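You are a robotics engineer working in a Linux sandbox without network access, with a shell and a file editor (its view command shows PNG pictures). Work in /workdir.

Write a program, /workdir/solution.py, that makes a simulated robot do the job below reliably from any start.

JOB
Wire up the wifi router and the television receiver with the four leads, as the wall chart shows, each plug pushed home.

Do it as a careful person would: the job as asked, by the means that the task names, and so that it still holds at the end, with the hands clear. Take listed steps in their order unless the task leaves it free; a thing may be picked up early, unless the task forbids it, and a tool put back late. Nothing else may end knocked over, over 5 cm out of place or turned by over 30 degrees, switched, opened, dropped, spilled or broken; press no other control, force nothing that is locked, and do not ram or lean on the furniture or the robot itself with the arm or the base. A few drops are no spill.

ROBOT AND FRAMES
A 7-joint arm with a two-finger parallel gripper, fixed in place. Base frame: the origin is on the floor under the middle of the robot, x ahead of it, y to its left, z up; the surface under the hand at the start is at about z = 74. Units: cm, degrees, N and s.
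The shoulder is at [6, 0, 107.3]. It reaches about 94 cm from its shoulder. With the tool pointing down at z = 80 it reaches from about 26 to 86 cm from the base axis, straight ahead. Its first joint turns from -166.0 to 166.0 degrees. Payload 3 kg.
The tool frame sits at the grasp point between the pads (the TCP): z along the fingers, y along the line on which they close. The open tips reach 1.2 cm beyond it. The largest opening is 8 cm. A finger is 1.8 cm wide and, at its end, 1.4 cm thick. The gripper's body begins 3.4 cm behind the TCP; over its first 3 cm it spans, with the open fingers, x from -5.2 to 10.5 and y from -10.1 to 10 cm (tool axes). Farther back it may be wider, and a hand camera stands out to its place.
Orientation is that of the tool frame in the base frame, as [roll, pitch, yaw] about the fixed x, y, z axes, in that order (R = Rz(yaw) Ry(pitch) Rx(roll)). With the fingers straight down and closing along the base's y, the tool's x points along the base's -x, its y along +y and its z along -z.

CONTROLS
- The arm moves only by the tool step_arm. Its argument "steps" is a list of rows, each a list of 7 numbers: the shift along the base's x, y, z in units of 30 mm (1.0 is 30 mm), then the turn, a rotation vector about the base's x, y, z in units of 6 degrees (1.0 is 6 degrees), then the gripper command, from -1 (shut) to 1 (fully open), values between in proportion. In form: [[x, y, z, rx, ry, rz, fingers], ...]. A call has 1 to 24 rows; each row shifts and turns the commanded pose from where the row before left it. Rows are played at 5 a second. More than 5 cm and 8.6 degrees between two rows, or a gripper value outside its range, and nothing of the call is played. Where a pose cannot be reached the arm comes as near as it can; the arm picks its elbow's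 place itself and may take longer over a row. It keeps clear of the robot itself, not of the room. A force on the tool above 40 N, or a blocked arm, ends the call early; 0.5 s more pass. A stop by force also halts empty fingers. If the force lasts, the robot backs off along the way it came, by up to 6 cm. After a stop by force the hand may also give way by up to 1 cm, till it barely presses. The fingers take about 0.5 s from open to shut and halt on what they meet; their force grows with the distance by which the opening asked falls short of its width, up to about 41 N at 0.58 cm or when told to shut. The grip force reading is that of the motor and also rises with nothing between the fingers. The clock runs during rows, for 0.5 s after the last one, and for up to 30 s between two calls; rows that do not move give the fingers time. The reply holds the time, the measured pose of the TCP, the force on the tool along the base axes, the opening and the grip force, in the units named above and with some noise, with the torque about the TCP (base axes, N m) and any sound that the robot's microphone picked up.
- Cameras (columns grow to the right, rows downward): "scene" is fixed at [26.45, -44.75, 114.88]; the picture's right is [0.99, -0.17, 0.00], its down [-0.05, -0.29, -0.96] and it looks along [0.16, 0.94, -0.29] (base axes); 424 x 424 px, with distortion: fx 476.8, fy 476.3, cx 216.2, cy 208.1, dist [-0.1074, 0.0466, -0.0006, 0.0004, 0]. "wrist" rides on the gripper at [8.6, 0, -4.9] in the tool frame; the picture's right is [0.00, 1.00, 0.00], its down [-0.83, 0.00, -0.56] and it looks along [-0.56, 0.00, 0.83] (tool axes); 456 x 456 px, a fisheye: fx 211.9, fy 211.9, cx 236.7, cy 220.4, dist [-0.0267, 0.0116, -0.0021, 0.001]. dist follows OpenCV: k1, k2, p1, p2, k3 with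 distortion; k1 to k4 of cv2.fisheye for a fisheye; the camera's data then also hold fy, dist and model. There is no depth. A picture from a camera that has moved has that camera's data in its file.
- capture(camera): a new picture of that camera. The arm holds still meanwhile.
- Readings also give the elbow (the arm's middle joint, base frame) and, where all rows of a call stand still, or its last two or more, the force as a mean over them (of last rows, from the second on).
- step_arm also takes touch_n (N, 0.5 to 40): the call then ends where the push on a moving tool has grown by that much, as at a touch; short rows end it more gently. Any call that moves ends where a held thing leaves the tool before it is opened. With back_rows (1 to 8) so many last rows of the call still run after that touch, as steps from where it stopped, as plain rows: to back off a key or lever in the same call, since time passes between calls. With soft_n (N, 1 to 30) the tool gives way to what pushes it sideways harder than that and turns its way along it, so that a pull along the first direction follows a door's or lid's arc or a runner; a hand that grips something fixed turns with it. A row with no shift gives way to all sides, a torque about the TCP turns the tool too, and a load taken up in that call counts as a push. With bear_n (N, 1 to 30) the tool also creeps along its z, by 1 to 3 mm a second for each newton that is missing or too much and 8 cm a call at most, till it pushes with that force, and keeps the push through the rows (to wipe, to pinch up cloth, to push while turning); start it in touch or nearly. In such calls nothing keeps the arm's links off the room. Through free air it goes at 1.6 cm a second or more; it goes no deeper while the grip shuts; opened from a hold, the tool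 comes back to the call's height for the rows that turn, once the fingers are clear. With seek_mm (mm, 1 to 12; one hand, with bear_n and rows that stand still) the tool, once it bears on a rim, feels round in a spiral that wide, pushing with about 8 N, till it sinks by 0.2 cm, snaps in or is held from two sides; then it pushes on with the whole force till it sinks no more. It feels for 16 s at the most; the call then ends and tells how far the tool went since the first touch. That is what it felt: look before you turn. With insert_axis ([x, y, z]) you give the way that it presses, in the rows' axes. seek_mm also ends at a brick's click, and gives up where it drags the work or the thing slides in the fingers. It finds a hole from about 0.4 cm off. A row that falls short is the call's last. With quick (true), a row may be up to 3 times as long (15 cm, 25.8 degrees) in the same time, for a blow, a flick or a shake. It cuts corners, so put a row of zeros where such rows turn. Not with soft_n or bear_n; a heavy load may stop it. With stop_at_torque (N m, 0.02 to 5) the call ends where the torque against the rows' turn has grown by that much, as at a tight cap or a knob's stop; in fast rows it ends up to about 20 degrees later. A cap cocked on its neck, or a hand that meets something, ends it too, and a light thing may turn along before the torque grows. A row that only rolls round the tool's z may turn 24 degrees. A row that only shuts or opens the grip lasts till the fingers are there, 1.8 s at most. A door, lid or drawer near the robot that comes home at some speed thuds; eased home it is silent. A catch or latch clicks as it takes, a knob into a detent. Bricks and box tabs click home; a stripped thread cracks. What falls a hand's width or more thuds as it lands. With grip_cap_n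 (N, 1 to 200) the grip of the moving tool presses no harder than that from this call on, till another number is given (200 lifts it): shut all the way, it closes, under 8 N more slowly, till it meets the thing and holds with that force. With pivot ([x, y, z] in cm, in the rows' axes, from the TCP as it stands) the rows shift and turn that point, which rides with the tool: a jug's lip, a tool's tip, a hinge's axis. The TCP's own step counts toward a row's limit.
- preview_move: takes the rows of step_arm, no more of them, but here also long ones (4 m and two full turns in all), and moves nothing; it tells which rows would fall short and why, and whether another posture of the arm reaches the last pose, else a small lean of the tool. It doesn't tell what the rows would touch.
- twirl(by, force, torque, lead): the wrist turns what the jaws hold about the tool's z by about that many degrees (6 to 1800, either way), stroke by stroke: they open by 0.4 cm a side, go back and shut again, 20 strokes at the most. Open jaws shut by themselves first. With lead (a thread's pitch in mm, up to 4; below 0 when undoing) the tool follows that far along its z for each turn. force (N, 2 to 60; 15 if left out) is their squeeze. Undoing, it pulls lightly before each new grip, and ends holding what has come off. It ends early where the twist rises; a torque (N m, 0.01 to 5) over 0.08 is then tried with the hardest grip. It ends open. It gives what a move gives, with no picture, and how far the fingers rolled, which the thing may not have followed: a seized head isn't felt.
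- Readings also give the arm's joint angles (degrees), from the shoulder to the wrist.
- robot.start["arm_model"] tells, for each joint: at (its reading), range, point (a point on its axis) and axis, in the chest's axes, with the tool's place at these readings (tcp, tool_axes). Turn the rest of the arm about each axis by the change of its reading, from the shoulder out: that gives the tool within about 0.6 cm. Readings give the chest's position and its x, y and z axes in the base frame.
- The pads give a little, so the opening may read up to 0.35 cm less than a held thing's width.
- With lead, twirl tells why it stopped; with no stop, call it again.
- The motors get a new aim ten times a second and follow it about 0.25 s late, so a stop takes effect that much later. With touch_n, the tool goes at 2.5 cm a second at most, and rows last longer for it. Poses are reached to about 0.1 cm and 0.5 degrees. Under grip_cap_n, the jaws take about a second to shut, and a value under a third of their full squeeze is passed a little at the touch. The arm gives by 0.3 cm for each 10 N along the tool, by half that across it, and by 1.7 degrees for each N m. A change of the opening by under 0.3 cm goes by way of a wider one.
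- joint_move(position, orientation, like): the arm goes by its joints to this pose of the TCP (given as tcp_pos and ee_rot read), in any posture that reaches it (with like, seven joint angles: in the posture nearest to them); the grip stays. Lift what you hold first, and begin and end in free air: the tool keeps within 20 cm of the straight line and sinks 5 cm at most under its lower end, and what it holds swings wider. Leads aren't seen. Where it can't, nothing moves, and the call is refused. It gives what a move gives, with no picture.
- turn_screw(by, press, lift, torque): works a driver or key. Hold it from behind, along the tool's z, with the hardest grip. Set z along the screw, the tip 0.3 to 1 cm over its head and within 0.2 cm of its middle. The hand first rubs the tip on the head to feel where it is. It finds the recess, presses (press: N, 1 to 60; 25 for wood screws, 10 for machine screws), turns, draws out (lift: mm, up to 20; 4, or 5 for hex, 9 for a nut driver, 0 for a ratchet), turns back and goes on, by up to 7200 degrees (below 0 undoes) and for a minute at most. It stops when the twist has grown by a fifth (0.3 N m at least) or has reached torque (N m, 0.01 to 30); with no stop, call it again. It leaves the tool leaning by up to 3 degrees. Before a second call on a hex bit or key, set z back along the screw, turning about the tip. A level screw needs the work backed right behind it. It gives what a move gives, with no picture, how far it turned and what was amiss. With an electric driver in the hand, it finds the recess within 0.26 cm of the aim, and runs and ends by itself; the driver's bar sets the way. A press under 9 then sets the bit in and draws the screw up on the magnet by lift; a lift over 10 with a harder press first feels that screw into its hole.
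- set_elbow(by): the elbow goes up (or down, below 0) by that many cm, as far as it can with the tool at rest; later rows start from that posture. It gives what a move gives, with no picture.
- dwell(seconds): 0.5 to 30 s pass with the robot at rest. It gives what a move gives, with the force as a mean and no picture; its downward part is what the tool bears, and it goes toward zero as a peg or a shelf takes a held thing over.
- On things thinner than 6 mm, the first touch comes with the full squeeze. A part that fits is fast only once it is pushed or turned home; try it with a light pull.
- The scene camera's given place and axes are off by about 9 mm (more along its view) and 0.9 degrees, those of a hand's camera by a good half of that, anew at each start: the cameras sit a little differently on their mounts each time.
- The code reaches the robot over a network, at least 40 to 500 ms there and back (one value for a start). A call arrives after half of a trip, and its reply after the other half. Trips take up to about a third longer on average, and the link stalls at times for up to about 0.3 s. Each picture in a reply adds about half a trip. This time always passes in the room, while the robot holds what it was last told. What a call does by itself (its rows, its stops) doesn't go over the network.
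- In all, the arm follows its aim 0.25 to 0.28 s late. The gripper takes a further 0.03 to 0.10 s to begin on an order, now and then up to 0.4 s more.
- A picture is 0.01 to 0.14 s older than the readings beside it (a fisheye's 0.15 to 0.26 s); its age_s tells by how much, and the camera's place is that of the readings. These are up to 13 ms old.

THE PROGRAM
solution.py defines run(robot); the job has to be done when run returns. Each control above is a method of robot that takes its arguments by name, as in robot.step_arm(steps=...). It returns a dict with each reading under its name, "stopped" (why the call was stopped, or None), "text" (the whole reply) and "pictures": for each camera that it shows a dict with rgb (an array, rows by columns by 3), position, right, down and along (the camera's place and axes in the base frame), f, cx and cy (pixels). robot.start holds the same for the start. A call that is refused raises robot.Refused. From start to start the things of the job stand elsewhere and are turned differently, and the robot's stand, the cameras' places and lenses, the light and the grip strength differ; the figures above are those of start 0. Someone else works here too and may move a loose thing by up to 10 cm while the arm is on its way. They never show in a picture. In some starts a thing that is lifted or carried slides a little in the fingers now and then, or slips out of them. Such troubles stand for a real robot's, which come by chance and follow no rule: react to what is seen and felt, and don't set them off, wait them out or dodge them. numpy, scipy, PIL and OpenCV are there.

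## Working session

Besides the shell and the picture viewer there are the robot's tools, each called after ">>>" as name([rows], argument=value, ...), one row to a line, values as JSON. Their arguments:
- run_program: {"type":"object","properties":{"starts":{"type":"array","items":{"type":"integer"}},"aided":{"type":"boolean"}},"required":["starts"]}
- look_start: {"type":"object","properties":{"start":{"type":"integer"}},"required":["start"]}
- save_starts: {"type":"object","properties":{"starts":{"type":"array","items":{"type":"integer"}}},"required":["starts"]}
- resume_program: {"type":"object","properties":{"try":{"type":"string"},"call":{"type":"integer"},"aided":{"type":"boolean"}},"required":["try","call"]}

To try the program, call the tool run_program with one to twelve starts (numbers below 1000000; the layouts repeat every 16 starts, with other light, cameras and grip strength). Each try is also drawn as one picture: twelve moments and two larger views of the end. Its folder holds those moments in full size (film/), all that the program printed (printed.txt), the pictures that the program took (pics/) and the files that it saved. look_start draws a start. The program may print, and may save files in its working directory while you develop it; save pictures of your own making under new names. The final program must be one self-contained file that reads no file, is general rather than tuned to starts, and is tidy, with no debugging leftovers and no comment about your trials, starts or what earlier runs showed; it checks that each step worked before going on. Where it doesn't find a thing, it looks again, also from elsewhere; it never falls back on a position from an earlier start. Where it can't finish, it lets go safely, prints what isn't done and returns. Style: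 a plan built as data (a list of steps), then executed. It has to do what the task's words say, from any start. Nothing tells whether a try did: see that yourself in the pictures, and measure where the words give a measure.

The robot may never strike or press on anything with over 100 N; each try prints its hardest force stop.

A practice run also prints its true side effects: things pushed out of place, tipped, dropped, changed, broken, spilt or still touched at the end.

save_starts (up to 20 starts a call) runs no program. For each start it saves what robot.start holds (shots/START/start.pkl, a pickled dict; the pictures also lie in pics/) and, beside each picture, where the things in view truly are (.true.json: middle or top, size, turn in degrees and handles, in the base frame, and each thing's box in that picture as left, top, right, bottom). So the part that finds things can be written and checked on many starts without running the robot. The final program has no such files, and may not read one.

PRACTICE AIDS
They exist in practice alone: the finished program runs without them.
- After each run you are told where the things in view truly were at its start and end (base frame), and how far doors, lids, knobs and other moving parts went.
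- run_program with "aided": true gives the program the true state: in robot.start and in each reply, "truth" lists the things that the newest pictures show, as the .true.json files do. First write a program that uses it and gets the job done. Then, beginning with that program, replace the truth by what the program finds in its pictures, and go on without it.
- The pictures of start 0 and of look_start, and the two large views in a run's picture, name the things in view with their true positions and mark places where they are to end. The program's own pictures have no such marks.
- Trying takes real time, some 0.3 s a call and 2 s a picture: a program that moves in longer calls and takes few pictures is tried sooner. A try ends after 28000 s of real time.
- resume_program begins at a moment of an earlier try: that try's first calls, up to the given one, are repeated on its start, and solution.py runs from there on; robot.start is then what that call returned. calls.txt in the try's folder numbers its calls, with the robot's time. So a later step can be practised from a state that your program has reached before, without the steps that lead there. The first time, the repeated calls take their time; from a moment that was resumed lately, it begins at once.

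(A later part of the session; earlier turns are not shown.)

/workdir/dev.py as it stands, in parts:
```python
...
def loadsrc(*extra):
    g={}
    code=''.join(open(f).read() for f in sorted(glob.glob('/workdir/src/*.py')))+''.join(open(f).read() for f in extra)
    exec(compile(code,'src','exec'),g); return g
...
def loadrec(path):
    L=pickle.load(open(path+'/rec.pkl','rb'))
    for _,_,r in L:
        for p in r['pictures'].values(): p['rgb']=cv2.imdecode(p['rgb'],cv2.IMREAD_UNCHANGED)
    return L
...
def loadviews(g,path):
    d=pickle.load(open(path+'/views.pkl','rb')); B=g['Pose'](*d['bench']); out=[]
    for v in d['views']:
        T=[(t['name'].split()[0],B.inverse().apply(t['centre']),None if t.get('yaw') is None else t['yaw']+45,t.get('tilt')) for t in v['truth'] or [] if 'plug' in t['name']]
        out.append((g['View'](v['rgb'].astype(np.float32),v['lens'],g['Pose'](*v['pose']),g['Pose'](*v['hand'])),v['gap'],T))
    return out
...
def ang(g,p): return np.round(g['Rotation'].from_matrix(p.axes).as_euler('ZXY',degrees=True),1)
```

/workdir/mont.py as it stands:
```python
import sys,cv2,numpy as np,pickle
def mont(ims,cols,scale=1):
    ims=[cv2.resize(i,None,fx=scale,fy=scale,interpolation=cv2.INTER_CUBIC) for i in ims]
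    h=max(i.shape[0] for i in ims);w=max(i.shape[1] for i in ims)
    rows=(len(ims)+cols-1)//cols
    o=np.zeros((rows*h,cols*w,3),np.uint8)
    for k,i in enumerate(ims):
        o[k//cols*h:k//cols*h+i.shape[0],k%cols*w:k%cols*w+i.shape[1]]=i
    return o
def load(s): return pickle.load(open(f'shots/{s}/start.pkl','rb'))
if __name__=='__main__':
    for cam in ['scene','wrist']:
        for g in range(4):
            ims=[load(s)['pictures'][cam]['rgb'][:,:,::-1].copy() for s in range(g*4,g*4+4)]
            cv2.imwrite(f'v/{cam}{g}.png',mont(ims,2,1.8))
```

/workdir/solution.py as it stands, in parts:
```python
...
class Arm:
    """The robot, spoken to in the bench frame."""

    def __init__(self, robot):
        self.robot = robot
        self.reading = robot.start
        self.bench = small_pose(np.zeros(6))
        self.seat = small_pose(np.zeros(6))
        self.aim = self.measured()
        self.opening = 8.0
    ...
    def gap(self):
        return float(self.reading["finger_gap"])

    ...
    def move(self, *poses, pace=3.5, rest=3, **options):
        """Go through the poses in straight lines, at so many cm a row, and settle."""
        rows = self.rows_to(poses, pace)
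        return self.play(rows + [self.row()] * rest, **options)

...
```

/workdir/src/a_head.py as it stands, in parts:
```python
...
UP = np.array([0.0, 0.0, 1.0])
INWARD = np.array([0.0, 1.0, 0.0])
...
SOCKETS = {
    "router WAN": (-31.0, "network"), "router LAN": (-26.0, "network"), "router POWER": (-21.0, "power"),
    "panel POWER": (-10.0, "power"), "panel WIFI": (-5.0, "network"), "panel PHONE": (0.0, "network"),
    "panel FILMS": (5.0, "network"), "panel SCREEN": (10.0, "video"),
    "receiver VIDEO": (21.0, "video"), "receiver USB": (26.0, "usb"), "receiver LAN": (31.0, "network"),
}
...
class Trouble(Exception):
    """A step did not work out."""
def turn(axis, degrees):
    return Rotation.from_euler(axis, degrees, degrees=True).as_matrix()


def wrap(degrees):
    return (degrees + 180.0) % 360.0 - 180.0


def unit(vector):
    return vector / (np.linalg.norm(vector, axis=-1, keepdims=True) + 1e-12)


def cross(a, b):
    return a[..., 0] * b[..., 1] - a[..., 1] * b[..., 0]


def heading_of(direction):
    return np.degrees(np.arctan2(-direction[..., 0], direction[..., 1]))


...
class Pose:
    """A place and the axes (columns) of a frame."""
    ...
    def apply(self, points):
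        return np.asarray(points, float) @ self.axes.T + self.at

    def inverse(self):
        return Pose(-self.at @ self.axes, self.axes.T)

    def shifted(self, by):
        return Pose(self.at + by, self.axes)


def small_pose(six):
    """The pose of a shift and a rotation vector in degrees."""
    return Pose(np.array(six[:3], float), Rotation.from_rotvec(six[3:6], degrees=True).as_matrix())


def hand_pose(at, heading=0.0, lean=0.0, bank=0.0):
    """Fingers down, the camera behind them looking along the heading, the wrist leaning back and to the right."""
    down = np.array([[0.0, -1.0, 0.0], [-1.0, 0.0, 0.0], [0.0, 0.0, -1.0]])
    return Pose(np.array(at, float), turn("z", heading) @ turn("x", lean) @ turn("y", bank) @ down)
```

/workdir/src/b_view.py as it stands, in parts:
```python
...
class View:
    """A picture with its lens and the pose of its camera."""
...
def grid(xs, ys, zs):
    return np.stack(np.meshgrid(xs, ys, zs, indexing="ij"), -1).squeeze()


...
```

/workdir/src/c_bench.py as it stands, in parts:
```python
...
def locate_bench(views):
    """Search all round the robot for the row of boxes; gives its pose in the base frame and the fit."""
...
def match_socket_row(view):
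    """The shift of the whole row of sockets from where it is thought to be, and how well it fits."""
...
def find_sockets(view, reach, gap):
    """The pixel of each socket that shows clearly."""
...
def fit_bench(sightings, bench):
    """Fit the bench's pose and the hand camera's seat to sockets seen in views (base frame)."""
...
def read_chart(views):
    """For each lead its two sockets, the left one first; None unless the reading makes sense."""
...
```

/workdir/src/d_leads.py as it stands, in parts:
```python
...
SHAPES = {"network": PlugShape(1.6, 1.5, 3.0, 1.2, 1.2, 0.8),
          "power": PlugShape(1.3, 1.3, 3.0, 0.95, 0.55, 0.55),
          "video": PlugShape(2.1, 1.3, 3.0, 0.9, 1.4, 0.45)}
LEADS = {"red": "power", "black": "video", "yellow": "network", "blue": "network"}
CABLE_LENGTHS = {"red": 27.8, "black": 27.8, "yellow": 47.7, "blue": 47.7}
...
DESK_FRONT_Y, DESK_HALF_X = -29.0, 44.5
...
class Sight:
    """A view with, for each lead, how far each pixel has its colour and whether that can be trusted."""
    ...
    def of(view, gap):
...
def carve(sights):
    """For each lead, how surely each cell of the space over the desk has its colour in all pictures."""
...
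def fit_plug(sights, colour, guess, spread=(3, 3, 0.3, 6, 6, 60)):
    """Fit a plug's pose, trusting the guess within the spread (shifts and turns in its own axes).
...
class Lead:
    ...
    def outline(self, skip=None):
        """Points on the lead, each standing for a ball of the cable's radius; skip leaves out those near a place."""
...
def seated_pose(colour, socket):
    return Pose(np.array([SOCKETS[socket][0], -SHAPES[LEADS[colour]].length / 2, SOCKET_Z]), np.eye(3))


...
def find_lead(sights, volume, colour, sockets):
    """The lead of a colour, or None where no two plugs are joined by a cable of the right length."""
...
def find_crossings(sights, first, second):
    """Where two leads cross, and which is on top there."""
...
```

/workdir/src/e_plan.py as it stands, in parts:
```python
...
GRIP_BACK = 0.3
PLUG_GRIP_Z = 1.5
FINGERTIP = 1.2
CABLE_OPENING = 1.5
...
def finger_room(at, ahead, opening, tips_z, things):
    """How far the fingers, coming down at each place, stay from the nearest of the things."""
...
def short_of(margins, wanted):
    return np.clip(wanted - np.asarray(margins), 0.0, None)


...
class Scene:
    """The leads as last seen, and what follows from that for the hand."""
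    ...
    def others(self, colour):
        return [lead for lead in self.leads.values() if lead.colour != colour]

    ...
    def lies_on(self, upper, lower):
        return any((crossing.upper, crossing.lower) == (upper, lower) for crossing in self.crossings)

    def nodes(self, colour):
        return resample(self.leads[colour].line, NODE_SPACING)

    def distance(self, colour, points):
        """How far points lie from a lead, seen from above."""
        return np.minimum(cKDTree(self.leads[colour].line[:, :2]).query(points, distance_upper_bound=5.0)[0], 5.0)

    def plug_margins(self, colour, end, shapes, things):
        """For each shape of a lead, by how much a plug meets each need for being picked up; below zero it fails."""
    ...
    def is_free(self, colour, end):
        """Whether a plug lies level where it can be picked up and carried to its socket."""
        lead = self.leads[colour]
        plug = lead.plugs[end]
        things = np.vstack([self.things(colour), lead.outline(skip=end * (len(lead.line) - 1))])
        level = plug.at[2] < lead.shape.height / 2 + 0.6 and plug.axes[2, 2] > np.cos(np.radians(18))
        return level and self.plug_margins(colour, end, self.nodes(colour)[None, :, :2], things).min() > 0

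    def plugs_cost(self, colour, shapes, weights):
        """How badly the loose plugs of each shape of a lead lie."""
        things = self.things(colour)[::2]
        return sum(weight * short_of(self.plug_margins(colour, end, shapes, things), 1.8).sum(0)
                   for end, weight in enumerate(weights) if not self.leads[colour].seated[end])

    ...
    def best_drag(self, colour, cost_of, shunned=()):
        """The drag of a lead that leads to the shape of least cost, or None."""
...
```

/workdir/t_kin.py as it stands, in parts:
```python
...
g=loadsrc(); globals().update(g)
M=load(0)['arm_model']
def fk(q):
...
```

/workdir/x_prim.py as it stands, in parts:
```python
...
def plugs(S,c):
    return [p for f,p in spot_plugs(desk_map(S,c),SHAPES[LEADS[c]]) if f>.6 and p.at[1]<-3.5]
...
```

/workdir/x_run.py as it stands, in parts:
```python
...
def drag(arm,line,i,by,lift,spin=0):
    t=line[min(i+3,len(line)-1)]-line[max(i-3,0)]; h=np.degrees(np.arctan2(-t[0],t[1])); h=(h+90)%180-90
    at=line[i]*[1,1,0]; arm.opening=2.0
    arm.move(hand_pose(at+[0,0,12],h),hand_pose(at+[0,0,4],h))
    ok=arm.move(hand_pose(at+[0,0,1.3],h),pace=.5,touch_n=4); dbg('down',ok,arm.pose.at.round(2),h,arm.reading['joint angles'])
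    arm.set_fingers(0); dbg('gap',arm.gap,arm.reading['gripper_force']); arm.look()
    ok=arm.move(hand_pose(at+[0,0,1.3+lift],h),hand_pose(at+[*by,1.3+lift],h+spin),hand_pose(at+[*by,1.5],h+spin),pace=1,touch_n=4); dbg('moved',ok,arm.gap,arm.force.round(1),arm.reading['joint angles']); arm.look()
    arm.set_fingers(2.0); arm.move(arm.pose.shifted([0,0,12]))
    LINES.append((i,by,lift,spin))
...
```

```bash
cd /workdir && sed -i 's/^STIFFNESS = .*/STIFFNESS = 4000.0/; s/^PLUG_DRAG = .*/PLUG_DRAG = 14.0/' src/e_plan.py && cat > src/f_arm.py <<'EOF'
# ---------------------------------------------------------------------------------- the arm

class Arm:
    """The robot, spoken to in the bench frame."""

    def __init__(self, robot):
        self.robot = robot
        self.reading = robot.start
        self.bench = small_pose(np.zeros(6))
        self.seat = small_pose(np.zeros(6))
        self.aim = self.measured()
        self.opening = 8.0
        self.clicked = False

    def measured(self):
        return Pose(np.array(self.reading["tcp_pos"], float), turn("xyz", self.reading["ee_rot"]))

    @property
    def pose(self):
        return self.bench.inverse() @ self.measured()

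    @property
    def shoulder(self):
        return self.bench.inverse().apply([*self.robot.start["arm_model"]["point"][0][:2], 0.0])[:2]

    @property
    def gap(self):
        return float(self.reading["finger_gap"])

    def row(self, shift=(0, 0, 0), twist=(0, 0, 0)):
        return [float(v) for v in (*np.divide(shift, 3.0), *np.divide(twist, 6.0), self.opening / 4.0 - 1.0)]

    def play(self, rows, **options):
        """Play rows; False if the robot ended them early or fell short."""
        for first in range(0, len(rows), 24):
            self.reading = self.robot.step_arm(steps=rows[first:first + 24], **options)
            self.clicked |= any(word in line for line in self.reading["text"].splitlines() if line.startswith("heard")
                                for word in ("snap", "click"))
            if self.reading["stopped"] or "out of reach" in self.reading["text"]:
                self.aim = self.measured()
                return False
        return True

    def move(self, *poses, pace=3.5, rest=3, **options):
        """Go through the poses in straight lines, at so many cm a row, and settle."""
        rows = []
        for pose in poses:
            goal = self.bench @ pose
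            shift = goal.at - self.aim.at
            twist = Rotation.from_matrix(goal.axes @ self.aim.axes.T).as_rotvec(degrees=True)
            count = int(max(1, np.ceil(np.linalg.norm(shift) / pace), np.ceil(np.linalg.norm(twist) / 7.0)))
            rows += [self.row(shift / count, twist / count)] * count
            self.aim = goal
        arrived = self.play(rows + [self.row()] * rest, **options)
        if arrived and rest:
            error = self.aim.inverse() @ self.measured()
            self.aim = self.aim @ small_pose(np.r_[error.at, Rotation.from_matrix(error.axes).as_rotvec(degrees=True)] / 2)
        return arrived

    def go(self, *poses, **options):
        """A move that is expected to meet nothing."""
        if not self.move(*poses, **options):
            raise Trouble(self.reading["stopped"] or "a place is out of reach")

    def set_fingers(self, opening):
        self.opening = float(np.clip(opening, 0.0, 8.0))
        self.play([self.row()] * 3)

    def rise(self, height):
        """Go straight up to a height, and somewhat away from the wall."""
        pose = self.pose
        if pose.at[2] < height:
            first = pose.shifted([0.0, 0.0, min(4.0, height - pose.at[2])])
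            self.move(first, Pose(np.array([pose.at[0], min(pose.at[1], -5.0), height]), pose.axes), rest=0)

    def raw_view(self):
        return View.of(self.robot.capture(camera="wrist")["pictures"]["wrist"], self.measured())

    def in_bench(self, raw):
        into = self.bench.inverse()
        return replace(raw, pose=into @ raw.pose @ self.seat, hand=into @ raw.hand)

    def look(self):
        return self.in_bench(self.raw_view())

    def sight(self):
        return Sight.of(self.look(), self.gap)


EOF
cat > src/g_job.py <<'EOF'
# ---------------------------------------------------------------------------------- the job

LEAN = 5.0
TRAVEL_Z = 12.0
CARRY_Z = 7.0
GUARD_N = 4.0
HOME = hand_pose((0, -14, 17), 0, 10)
CALIBRATION_POSES = [hand_pose(*pose) for pose in (
    ((-14, -11, 12), 35, 0, 0), ((-27, -7, 10), 0, 8, 22), ((-14, -11, 12), -35, 10, 0), ((1, -7, 10), 0, 5, -22),
    ((14, -11, 12), 35, 5, 0), ((25, -7, 10), 0, 8, 22), ((14, -11, 12), -35, -5, 0))]


def survey_poses(offset):
    """A zigzag over the desk, so that cables running either way show their height."""
    return [hand_pose((x + offset, -5, 17)) if k % 2 else hand_pose((x + offset, -19, 16 - abs(offset) / 2), 0, -10)
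            for k, x in enumerate(range(-36, 37, 12))]


class Job:
    def __init__(self, robot):
        self.arm = Arm(robot)
        self.wiring = None
        self.scene = None
        self.posture = None
        self.shunned = []

    # Getting to know the place.

    def find_bench(self):
        arm, pictures = self.arm, self.arm.robot.start["pictures"]
        views = [View.of(pictures["scene"]), View.of(pictures["wrist"], arm.measured())]
        for heading in (30.0, -60.0, 30.0, None):
            bench, fit = locate_bench(views)
            if fit > 0.6:
                arm.bench = bench
                return
            if heading is None:
                raise Trouble("the equipment is not in sight")
            arm.go(Pose(turn("z", heading) @ arm.pose.at, turn("z", heading) @ arm.pose.axes))
            views = [View.of(arm.robot.capture(camera="scene")["pictures"]["scene"]), *views[1:], arm.raw_view()]

    def measure_sockets(self):
        arm = self.arm
        arm.go(hand_pose((arm.pose.at[0], -18, max(arm.pose.at[2], 24))), rest=0)
        for offset in ((0, 0, 0), (0, -4, 2), (-6, -2, 0), (6, -2, 0)):
            arm.go(HOME.shifted(offset))
            view = arm.raw_view()
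            shift, fit = match_socket_row(arm.in_bench(view))
            if fit > 0.6:
                break
        else:
            raise Trouble("the sockets do not show")
        self.posture = arm.reading
        arm.bench = arm.bench @ small_pose([*shift, 0, 0, 0])
        sightings = []
        for number, pose in enumerate([None, *CALIBRATION_POSES]):
            if pose:
                arm.go(pose)
                view = arm.raw_view()
            found = find_sockets(arm.in_bench(view), 1.5 if number < 3 else 0.7, arm.gap)
            if found:
                sightings.append((view, found))
                arm.bench, arm.seat, error = fit_bench(sightings, arm.bench)
        if len(sightings) < 6 or error > 0.4:
            raise Trouble("the sockets' places do not agree between pictures")

    def read_wall_chart(self):
        for y, z in ((-7, 24), (-10, 26), (-6, 22)):
            views = []
            for x in (17, 0, -17):
                self.arm.go(hand_pose((x, y, z), 0, 8))
                views.append(self.arm.look())
            self.wiring = read_chart(views)
            if self.wiring:
                return
        raise Trouble("the wall chart cannot be read")

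    def survey(self):
        """Look over the whole desk, from other places too if a lead is not made out."""
        arm, sights = self.arm, []
        arm.rise(TRAVEL_Z)
        arm.opening = 8.0
        for offset in (0.0, 5.0, -4.0):
            poses = survey_poses(offset)
            sights = sights[-7:] if offset > 0 else []
            for pose in poses if arm.pose.at[0] < 0 else poses[::-1]:
                self.right_the_wrist()
                arm.go(pose)
                sights.append(arm.sight())
            volumes = carve(sights)
            leads = {colour: find_lead(sights, volumes[colour], colour, self.wiring[colour]) for colour in LEADS}
            if all(leads.values()):
                crossings = [c for pair in combinations(leads.values(), 2) for c in find_crossings(sights, *pair)]
                self.scene = Scene(leads, crossings, self.wiring, arm.shoulder)
                return
        raise Trouble("cannot make out the " + " and the ".join(c for c in LEADS if not leads[c]) + " lead")

    def right_the_wrist(self):
        """If the wrist has rolled over, where it could meet the wall, return to the first posture."""
        arm = self.arm
        if abs(arm.reading["joint angles"][4]) > 100.0:
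            arm.move(Pose(np.array([arm.pose.at[0], -18.0, 17.0]), arm.pose.axes))
            arm.reading = arm.robot.joint_move(position=self.posture["tcp_pos"], orientation=self.posture["ee_rot"],
                                               like=self.posture["joint angles"])
            arm.aim = arm.measured()

    # Making room.

    def drag(self, drag):
        arm = self.arm
        if drag is None:
            raise Trouble("no free place to take the cable")
        self.shunned.append(drag.at)
        grip = hand_pose(drag.at, drag.heading)
        arm.opening = CABLE_OPENING
        arm.go(grip.shifted([0, 0, TRAVEL_Z - 2]), grip.shifted([0, 0, 4.0]))
        if not arm.move(grip, pace=0.5, touch_n=GUARD_N) and arm.pose.at[2] > drag.at[2] + 0.15:
            raise Trouble("something is in the way of the fingers")
        arm.set_fingers(0.0)
        if not 0.12 < arm.gap < 0.7:
            raise Trouble(f"missed the {drag.colour} cable")
        route = [self.eased(grip.shifted([*(share * drag.shift), drag.lift])) for share in np.linspace(0, 1, 6)]
        arm.move(*route, pace=1.0, rest=0, touch_n=GUARD_N)
        arm.move(hand_pose([*arm.pose.at[:2], FINGERTIP + 0.4], drag.heading), pace=1.0, rest=0, touch_n=GUARD_N)
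        arm.set_fingers(CABLE_OPENING)

    def eased(self, pose):
        """Close to the robot, tip the hand outward so that the wrist stays bent."""
        outward = np.r_[pose.at[:2] - self.arm.shoulder, 0.0]
        tip = float(np.clip(42.0 - np.linalg.norm(outward), 0.0, 12.0))
        return Pose(pose.at + 0.03 * tip * UP, small_pose([0, 0, 0, *(tip * np.cross(UP, unit(outward)))]).axes @ pose.axes)

    def next_end(self, colour):
        """The end to plug in next: a free one, and the one that pulls the lead after it."""
        lead, xs = self.scene.leads[colour], [SOCKETS[name][0] for name in self.wiring[colour]]
        if any(lead.seated):
            return lead.seated.index(False)
        leading = int(lead.plugs[0].at[0] + lead.plugs[1].at[0] < sum(xs))
        room_for_other = (lead.plugs[leading].at[0] - xs[1 - leading]) * (1 if leading else -1) > 5.0
        swap = room_for_other and not self.scene.is_free(colour, leading) and self.scene.is_free(colour, 1 - leading)
        return 1 - leading if swap else leading

    def hindrance(self, colour, end):
        """The lead to drag before this plug can go in and the cost to bring down by that; None if there is none."""
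        scene = self.scene
        lead = scene.leads[colour]
        left, right = (SOCKETS[name][0] for name in self.wiring[colour])
        for other in scene.others(colour):
            if all(other.seated):
                continue
            if scene.lies_on(other.colour, colour) and not any(lead.seated):
                return other.colour, lambda shapes: (0.5 * (short_of(scene.distance(colour, shapes), 3.5) ** 2).sum(1)
                                                     + scene.plugs_cost(other.colour, shapes, (0.15, 0.15)))
            x, y = other.line[:, 0], other.line[:, 1]
            shut_in = CABLE_LENGTHS[colour] > 40 and ((x > left - 3) & (x < right + 3)).any() and y.min() > -25.3
            if shut_in and not any(lead.seated):
                return other.colour, lambda shapes: (2.0 * np.abs(shapes[..., 1].min(1) + 27.0)
                                                     + short_of(scene.distance(colour, shapes).min(1), 4.0))
        if not scene.is_free(colour, end):
            return colour, lambda shapes: scene.plugs_cost(colour, shapes, (0.6, 1.0) if end else (1.0, 0.6))
        return None

    # Handling a plug.

    def pick(self, colour, end):
        """Take a plug from the desk; gives its pose in the hand."""
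        arm, lead = self.arm, self.scene.leads[colour]
        plug, shape = lead.plugs[end], lead.shape
        heading = heading_of(plug.axes[:, 1])
        spot = Pose(plug.at * [1, 1, 0], turn("z", heading))
        arm.opening = 5.0
        sights = []
        for offset in ((-5.0, 3.0, 10.0), (5.0, 3.0, 10.0), (0.0, 0.0, 6.5)):
            at = spot.apply(offset)
            arm.go(hand_pose((at[0], min(at[1], -4.0), at[2]), heading))
            sights.append(arm.sight())
        seen, overlap = fit_plug(sights, colour, plug, (1, 1, 0.3, 6, 6, 20))
        if overlap < 0.72 or np.linalg.norm(seen.at - plug.at) > 0.8:
            raise Trouble(f"the {colour} plug is not where it was")
        heading = heading_of(seen.axes[:, 1])
        level = Pose(np.array([*seen.at[:2], shape.height / 2]), turn("z", heading))
        grip = hand_pose(level.apply([0.0, -GRIP_BACK, PLUG_GRIP_Z - shape.height / 2]), heading, LEAN)
        arm.opening = shape.width + 0.9
        arm.go(grip.shifted([0, 0, 4.0]))
        if not arm.move(grip, pace=0.5, touch_n=GUARD_N) and arm.pose.at[2] > PLUG_GRIP_Z + 0.15:
            raise Trouble("something is in the way of the fingers")
        arm.set_fingers(0.0)
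        self.check_hold(colour)
        self.last = seen
        return Pose((arm.pose.inverse() @ level).at * [1, 0, 1], hand_pose((0, 0, 0), 0, LEAN).axes.T)

    def check_hold(self, colour):
        if not -0.3 < self.arm.gap - SHAPES[LEADS[colour]].width < 0.15:
            raise Trouble(f"the {colour} plug is not squarely in the fingers")

    def carry(self, colour, socket):
        arm, x = self.arm, SOCKETS[socket][0]
        start = arm.pose
        route = [start.shifted([0, 0, CARRY_Z - start.at[2]])]
        if abs(x - start.at[0]) > 28.0:
            route.append(hand_pose((x + 5.0 * np.sign(x - start.at[0]), -11.0, CARRY_Z), 0, LEAN))
        arrived = arm.move(*route, hand_pose((x, -7.5, CARRY_Z), 0, LEAN), pace=1.0, touch_n=GUARD_N)
        self.check_hold(colour)
        if not arrived:
            raise Trouble(f"the {colour} lead has caught on something")

    def insert(self, colour, socket, held):
        arm, shape = self.arm, SHAPES[LEADS[colour]]
        home = seated_pose(colour, socket)
        for rise in (0.0, 0.35, -0.35):
            def hand(distance):
                return home.shifted([0.0, -shape.nose_length - distance, rise]) @ held.inverse()

            arm.go(hand(1.5), pace=1.0, rest=0, touch_n=GUARD_N)
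            arm.go(hand(0.7), pace=0.5, touch_n=GUARD_N)
            arm.clicked = False
            arm.move(hand(-0.4), pace=0.25, rest=0, touch_n=2.5)
            arm.play([arm.row()] * 2, bear_n=18, seek_mm=4, insert_axis=[float(v) for v in arm.bench.axes[:, 1]])
            arm.aim = arm.measured()
            self.check_hold(colour)
            short = home.at[1] - (arm.pose @ held).at[1]
            if arm.clicked and short < 0.5:
                return
            arm.move(arm.pose.shifted([0.0, -1.2, 0.0]), pace=0.4, rest=0)
        raise Trouble(f"the {colour} plug does not go into {socket}")

    def let_go(self):
        """Lay down whatever the fingers hold, at a free place, and open them."""
        arm = self.arm
        if arm.opening == 0.0 and arm.gap > 0.12 and arm.pose.at[2] > PLUG_GRIP_Z + 0.6:
            here = arm.pose
            places = grid(here.at[0] + np.arange(-14.0, 15.0), np.arange(-21.0, -8.0), 0).reshape(-1, 3)[:, :2]
            places = places[np.abs(places[:, 0]) < DESK_HALF_X - 4]
            things = np.vstack([lead.outline() for lead in self.scene.others(self.in_hand)])
            room = finger_room(places, np.tile(INWARD[:2], (len(places), 1)), 3.0, 0.3, things)
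            place = places[np.argmax(np.minimum(room, 2.0) - 0.08 * np.linalg.norm(places - here.at[:2], axis=1))]
            arm.move(Pose(np.array([here.at[0], min(here.at[1], -6.0), here.at[2]]), here.axes),
                     hand_pose((*place, CARRY_Z), 0, LEAN), pace=1.0, rest=0, touch_n=GUARD_N)
            arm.move(arm.pose.shifted([0, 0, PLUG_GRIP_Z + 0.1 - arm.pose.at[2]]), pace=0.5, rest=0, touch_n=GUARD_N)
        if arm.opening == 0.0:
            arm.set_fingers(arm.gap + 0.9)
        arm.rise(TRAVEL_Z)

    def plug_in(self, colour, end):
        socket = self.wiring[colour][end]
        self.in_hand = colour
        held = self.pick(colour, end)
        self.arm.sight()
        self.carry(colour, socket)
        self.arm.sight()
        self.insert(colour, socket, held)
        self.arm.set_fingers(SHAPES[LEADS[colour]].width + 0.9)

    def connect(self, colour):
        """Work on a lead, looking again after every move, until both its plugs are in."""
        self.shunned = []
        for _ in range(10):
            if all(self.scene.leads[colour].seated):
                return
            try:
                end = self.next_end(colour)
                hindrance = self.hindrance(colour, end)
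                if hindrance:
                    self.in_hand = hindrance[0]
                    self.drag(self.scene.best_drag(*hindrance, self.shunned))
                else:
                    self.plug_in(colour, end)
            except Trouble as trouble:
                print(f"{colour} lead: {trouble}; trying again")
            self.let_go()
            self.survey()
        if not all(self.scene.leads[colour].seated):
            raise Trouble("its plugs are not both in")

    def order(self):
        """Short leads first, as they then hang clear of the desk; among equals the one that lies on top."""
        def rank(colour):
            equals = [other for other in LEADS if CABLE_LENGTHS[other] == CABLE_LENGTHS[colour]]
            covered = any(self.scene.lies_on(other, colour) for other in equals)
            return CABLE_LENGTHS[colour], covered, -max(self.scene.leads[colour].line[:, 1].min(), -26.0)
        return sorted(LEADS, key=rank)


def run(robot):
    job = Job(robot)
    job.find_bench()
    job.measure_sockets()
    job.read_wall_chart()
    job.survey()
    for colour in job.order():
        try:
            job.connect(colour)
        except Trouble as trouble:
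            print("NOT DONE", colour, trouble)
            break
    job.arm.go(HOME.shifted([0, -4, 6]))
EOF
cat > shim.py <<'EOF'


# ---- development recorder
import pickle as _pk, time as _tm, builtins as _bi
_LOG=open('dbg.txt','w')
def dbg(*a): _bi.print(*a,file=_LOG,flush=True)
def print(*a): dbg('PRINT',*a); _bi.print(*a)
class _Rec:
    def __init__(s,robot,replay=None,upto=0):
        s._r=robot; s.log=[]; s.Refused=robot.Refused if robot is not None else Exception
        s.old=replay; s.upto=upto; s.truth=None
        s.start=replay[0][2] if replay else robot.start
        s._add('start',{},s.start)
    def _add(s,name,k,r):
        q=dict(r)
        q['pictures']={c:{**p,'rgb':cv2.imencode('.png',np.asarray(p['rgb']))[1]} for c,p in r.get('pictures',{}).items()}
        s.log.append((name,k,q))
    def __getattr__(s,name):
        def call(**k):
            i=len(s.log)
            if s.old and i<=s.upto:
                assert s.old[i][0]==name,(i,name,s.old[i][0]); r=s.old[i][2]
            else: r=getattr(s._r,name)(**k)
            s._add(name,k,r)
            if name=='capture' and 'truth' in r: s.truth=r['truth']
            for l in r['text'].split('\n'):
                if 'leant' in l or 'out of reach' in l or l.startswith(('heard','the tool')) or (l.startswith('stopped') and 'as much as was asked' not in l): dbg('     !',i,l[:170])
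            ja=r.get('joint angles')
            if ja and abs(ja[4])>75: dbg('     ! joints',i,ja)
            return r
        return call
def _load(path):
    L=_pk.load(open(path,'rb'))
    for _,_,r in L:
        for p in r['pictures'].values(): p['rgb']=cv2.imdecode(p['rgb'],cv2.IMREAD_UNCHANGED)
    return L
def _r(v,n=1): return np.round(np.asarray(v,float),n).tolist()
def _ang(p): return _r(Rotation.from_matrix(p.axes).as_euler('ZXY',degrees=True),0)
def _truth(job,colour,near):
    T=[(job.arm.bench.inverse().apply(t['centre']),t.get('yaw'),t.get('tilt')) for t in job.arm.robot.truth or [] if t['name']==colour+' plug']
    return min(T,key=lambda t:np.linalg.norm(t[0]-near)) if T else None
_SCENES=[]
def _wrap(name,before=None,after=None):
    f=getattr(Job,name)
    def g(self,*a):
        if before: before(self,*a)
        r=f(self,*a)
        if after: after(self,r,*a)
        return r
    setattr(Job,name,g)
def _n(j): return f"[{len(j.arm.robot.log)-1} {j.arm.reading['time_s']:.0f}s]"
def _scene(j,r):
    s=j.scene; _SCENES.append((len(j.arm.robot.log)-1,{c:(l.line,[(p.at,p.axes) for p in l.plugs],l.seated) for c,l in s.leads.items()}))
    dbg(_n(j),'scene',' | '.join(c[:3]+' '+' '.join('IN' if st else '%.0f,%.0f,%.1f/%.0f,%.0f,%.0f'%(*p.at,*_ang(p)) for p,st in zip(l.plugs,l.seated)) for c,l in s.leads.items()),[c.upper[:3]+'>'+c.lower[:3] for c in s.crossings])
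def _picked(j,held,c,e):
    t=_truth(j,c,j.last.at); j.held=held
    dbg(_n(j),'picked',c,e,'gap',j.arm.gap,'N',j.arm.reading['gripper_force'],_r(j.last.at,2),_ang(j.last),'err',t and (_r(j.last.at-t[0],2),t[1] is not None and round(wrap(_ang(j.last)[0]-t[1]-45)),t[2]))
def _ins0(j,c,s,held):
    p=j.arm.pose@held; t=_truth(j,c,p.at); dbg(_n(j),'carried gap',j.arm.gap,'held',_r(held.at,2),_ang(p),'true-held',t and (_r(t[0]-p.at,2),t[2]))
def _ins1(j,r,c,s,held): dbg(_n(j),'inserted',s,_r((j.arm.pose@held).at-seated_pose(c,s).at,2))
def _drag0(j,d):
    if d: _SCENES.append((len(j.arm.robot.log)-1,(d.colour,d.at,d.shift)))
    dbg(_n(j),'drag',d and (d.colour,_r(d.at),round(d.heading),d.lift,_r(d.shift)))
def _hind(j,r,c,e):
    if r: dbg('   hindered',c,e,'move',r[0],_r(j.scene.plug_margins(c,e,j.scene.nodes(c)[None,:,:2],j.scene.things(c))[:,0]))
_wrap('survey',None,_scene); _wrap('pick',None,_picked); _wrap('insert',_ins0,_ins1); _wrap('hindrance',None,_hind)
_wrap('drag',_drag0,lambda j,r,d:dbg('   dragged to',_r(j.arm.pose.at)))
_wrap('measure_sockets',None,lambda j,r:dbg('bench',_r(j.arm.bench.at,2),'shoulder',_r(j.arm.shoulder)))
_REPLAY=None
_run=run
def run(robot):
    rec=_Rec(robot,_load(_REPLAY[0]),_REPLAY[1]) if _REPLAY else _Rec(robot)
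    try: _run(rec)
    finally: _pk.dump(rec.log,open('rec.pkl','wb')); _pk.dump(_SCENES,open('scenes.pkl','wb'))
EOF
cat > t_plan.py <<'EOF'
from dev import *
import time
g=loadsrc(); globals().update(g)
W={'red':['router POWER','panel POWER'],'black':['panel SCREEN','receiver VIDEO'],'yellow':['router WAN','panel WIFI'],'blue':['panel FILMS','receiver LAN']}
V=loadviews(g,'runs/009_start9'); print(read_chart([v for v,_,_ in V[8:10]]))
for s in map(int,sys.argv[1:]):
    V=loadviews(g,f'runs/008_start{s}')[-7:]; t=time.time(); B=Pose(*pickle.load(open(f'runs/008_start{s}/views.pkl','rb'))['bench'])
    S=[Sight.of(v,gap) for v,gap,T in V]; vol=carve(S)
    leads={c:find_lead(S,vol[c],c,W[c]) for c in LEADS}
    if not all(leads.values()): print(s,leads); continue
    X=[c for p in combinations(leads.values(),2) for c in find_crossings(S,*p)]
    job=Job.__new__(Job); job.wiring=W; job.scene=sc=Scene(leads,X,W,B.inverse().apply([6,0,0])[:2]); t1=time.time()
    print(s,round(t1-t,1),[(x.upper[:3],x.lower[:3]) for x in X],[c[:3] for c in job.order()],[[int(sc.is_free(c,e)) for e in (0,1)] for c in LEADS],np.abs([ang(g,p)[1:] for l in leads.values() for p in l.plugs]).max(0))
    for c in ('red','black'):
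        e=job.next_end(c); h=job.hindrance(c,e)
        if h: t=time.time(); d=sc.best_drag(*h); print('    ',c,e,d and (d.colour,d.at.round(1),round(d.heading),d.lift,d.shift.round(1)),round(time.time()-t,1))
EOF
python t_plan.py 1 2 6 8 9 10 11 12 13 14 15
```

```text
None
1 4.2 [] ['bla', 'red', 'yel', 'blu'] [[1, 1], [0, 0], [1, 1], [1, 1]] [ 3.4 20.3]
     black 0 ('black', array([ 20. , -19.1,   1.3]), 64, 4.0, array([-2.8, -2.8])) 0.4
2 3.6 [('blu', 'red'), ('red', 'blu')] ['bla', 'red', 'yel', 'blu'] [[1, 1], [0, 1], [0, 1], [1, 1]] [ 3.2 29.4]
     red 1 ('blue', array([ -1. , -19.4,   1.3]), -10, 0.3, array([-4. , -6.9])) 0.8
6 3.7 [('yel', 'blu')] ['red', 'bla', 'yel', 'blu'] [[0, 1], [0, 1], [1, 1], [0, 0]] [ 1.7 25.4]
8 3.8 [('yel', 'bla')] ['bla', 'red', 'yel', 'blu'] [[1, 1], [1, 0], [1, 1], [1, 0]] [ 2.5 26.7]
     black 1 ('yellow', array([  5.8, -12. ,   1.3]), 0, 4.0, array([12.,  0.])) 1.5
9 4.0 [] ['red', 'bla', 'yel', 'blu'] [[1, 1], [0, 1], [1, 1], [1, 1]] [ 2.2 18.7]
10 4.2 [] ['red', 'bla', 'blu', 'yel'] [[1, 1], [0, 1], [1, 1], [0, 1]] [ 3.9 20.7]
11 4.0 [('yel', 'bla')] ['red', 'bla', 'yel', 'blu'] [[1, 1], [0, 0], [1, 1], [1, 0]] [ 1.6 24.6]
     black 1 ('yellow', array([ 13.4, -16.9,   1.3]), -48, 4.0, array([ 19.1, -11. ])) 1.0
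12 3.9 [] ['bla', 'red', 'yel', 'blu'] [[1, 1], [0, 1], [1, 1], [0, 1]] [ 3.6 18.8]
13 4.3 [] ['bla', 'red', 'yel', 'blu'] [[1, 1], [1, 1], [1, 0], [0, 0]] [ 1.4 14.7]
14 3.9 [] ['bla', 'red', 'blu', 'yel'] [[0, 1], [0, 1], [0, 1], [0, 1]] [ 2.  21.6]
     red 0 ('red', array([-15. , -22.6,   1.3]), -23, 4.0, array([-20.,   0.])) 0.6
15 3.9 [('bla', 'yel'), ('yel', 'bla')] ['red', 'bla', 'yel', 'blu'] [[1, 1], [0, 1], [1, 1], [1, 1]] [ 2.9 28.6]
     black 1 ('yellow', array([ 29.1, -11.4,   1.3]), -12, 4.0, array([ -3.6, -13.5])) 0.9
```

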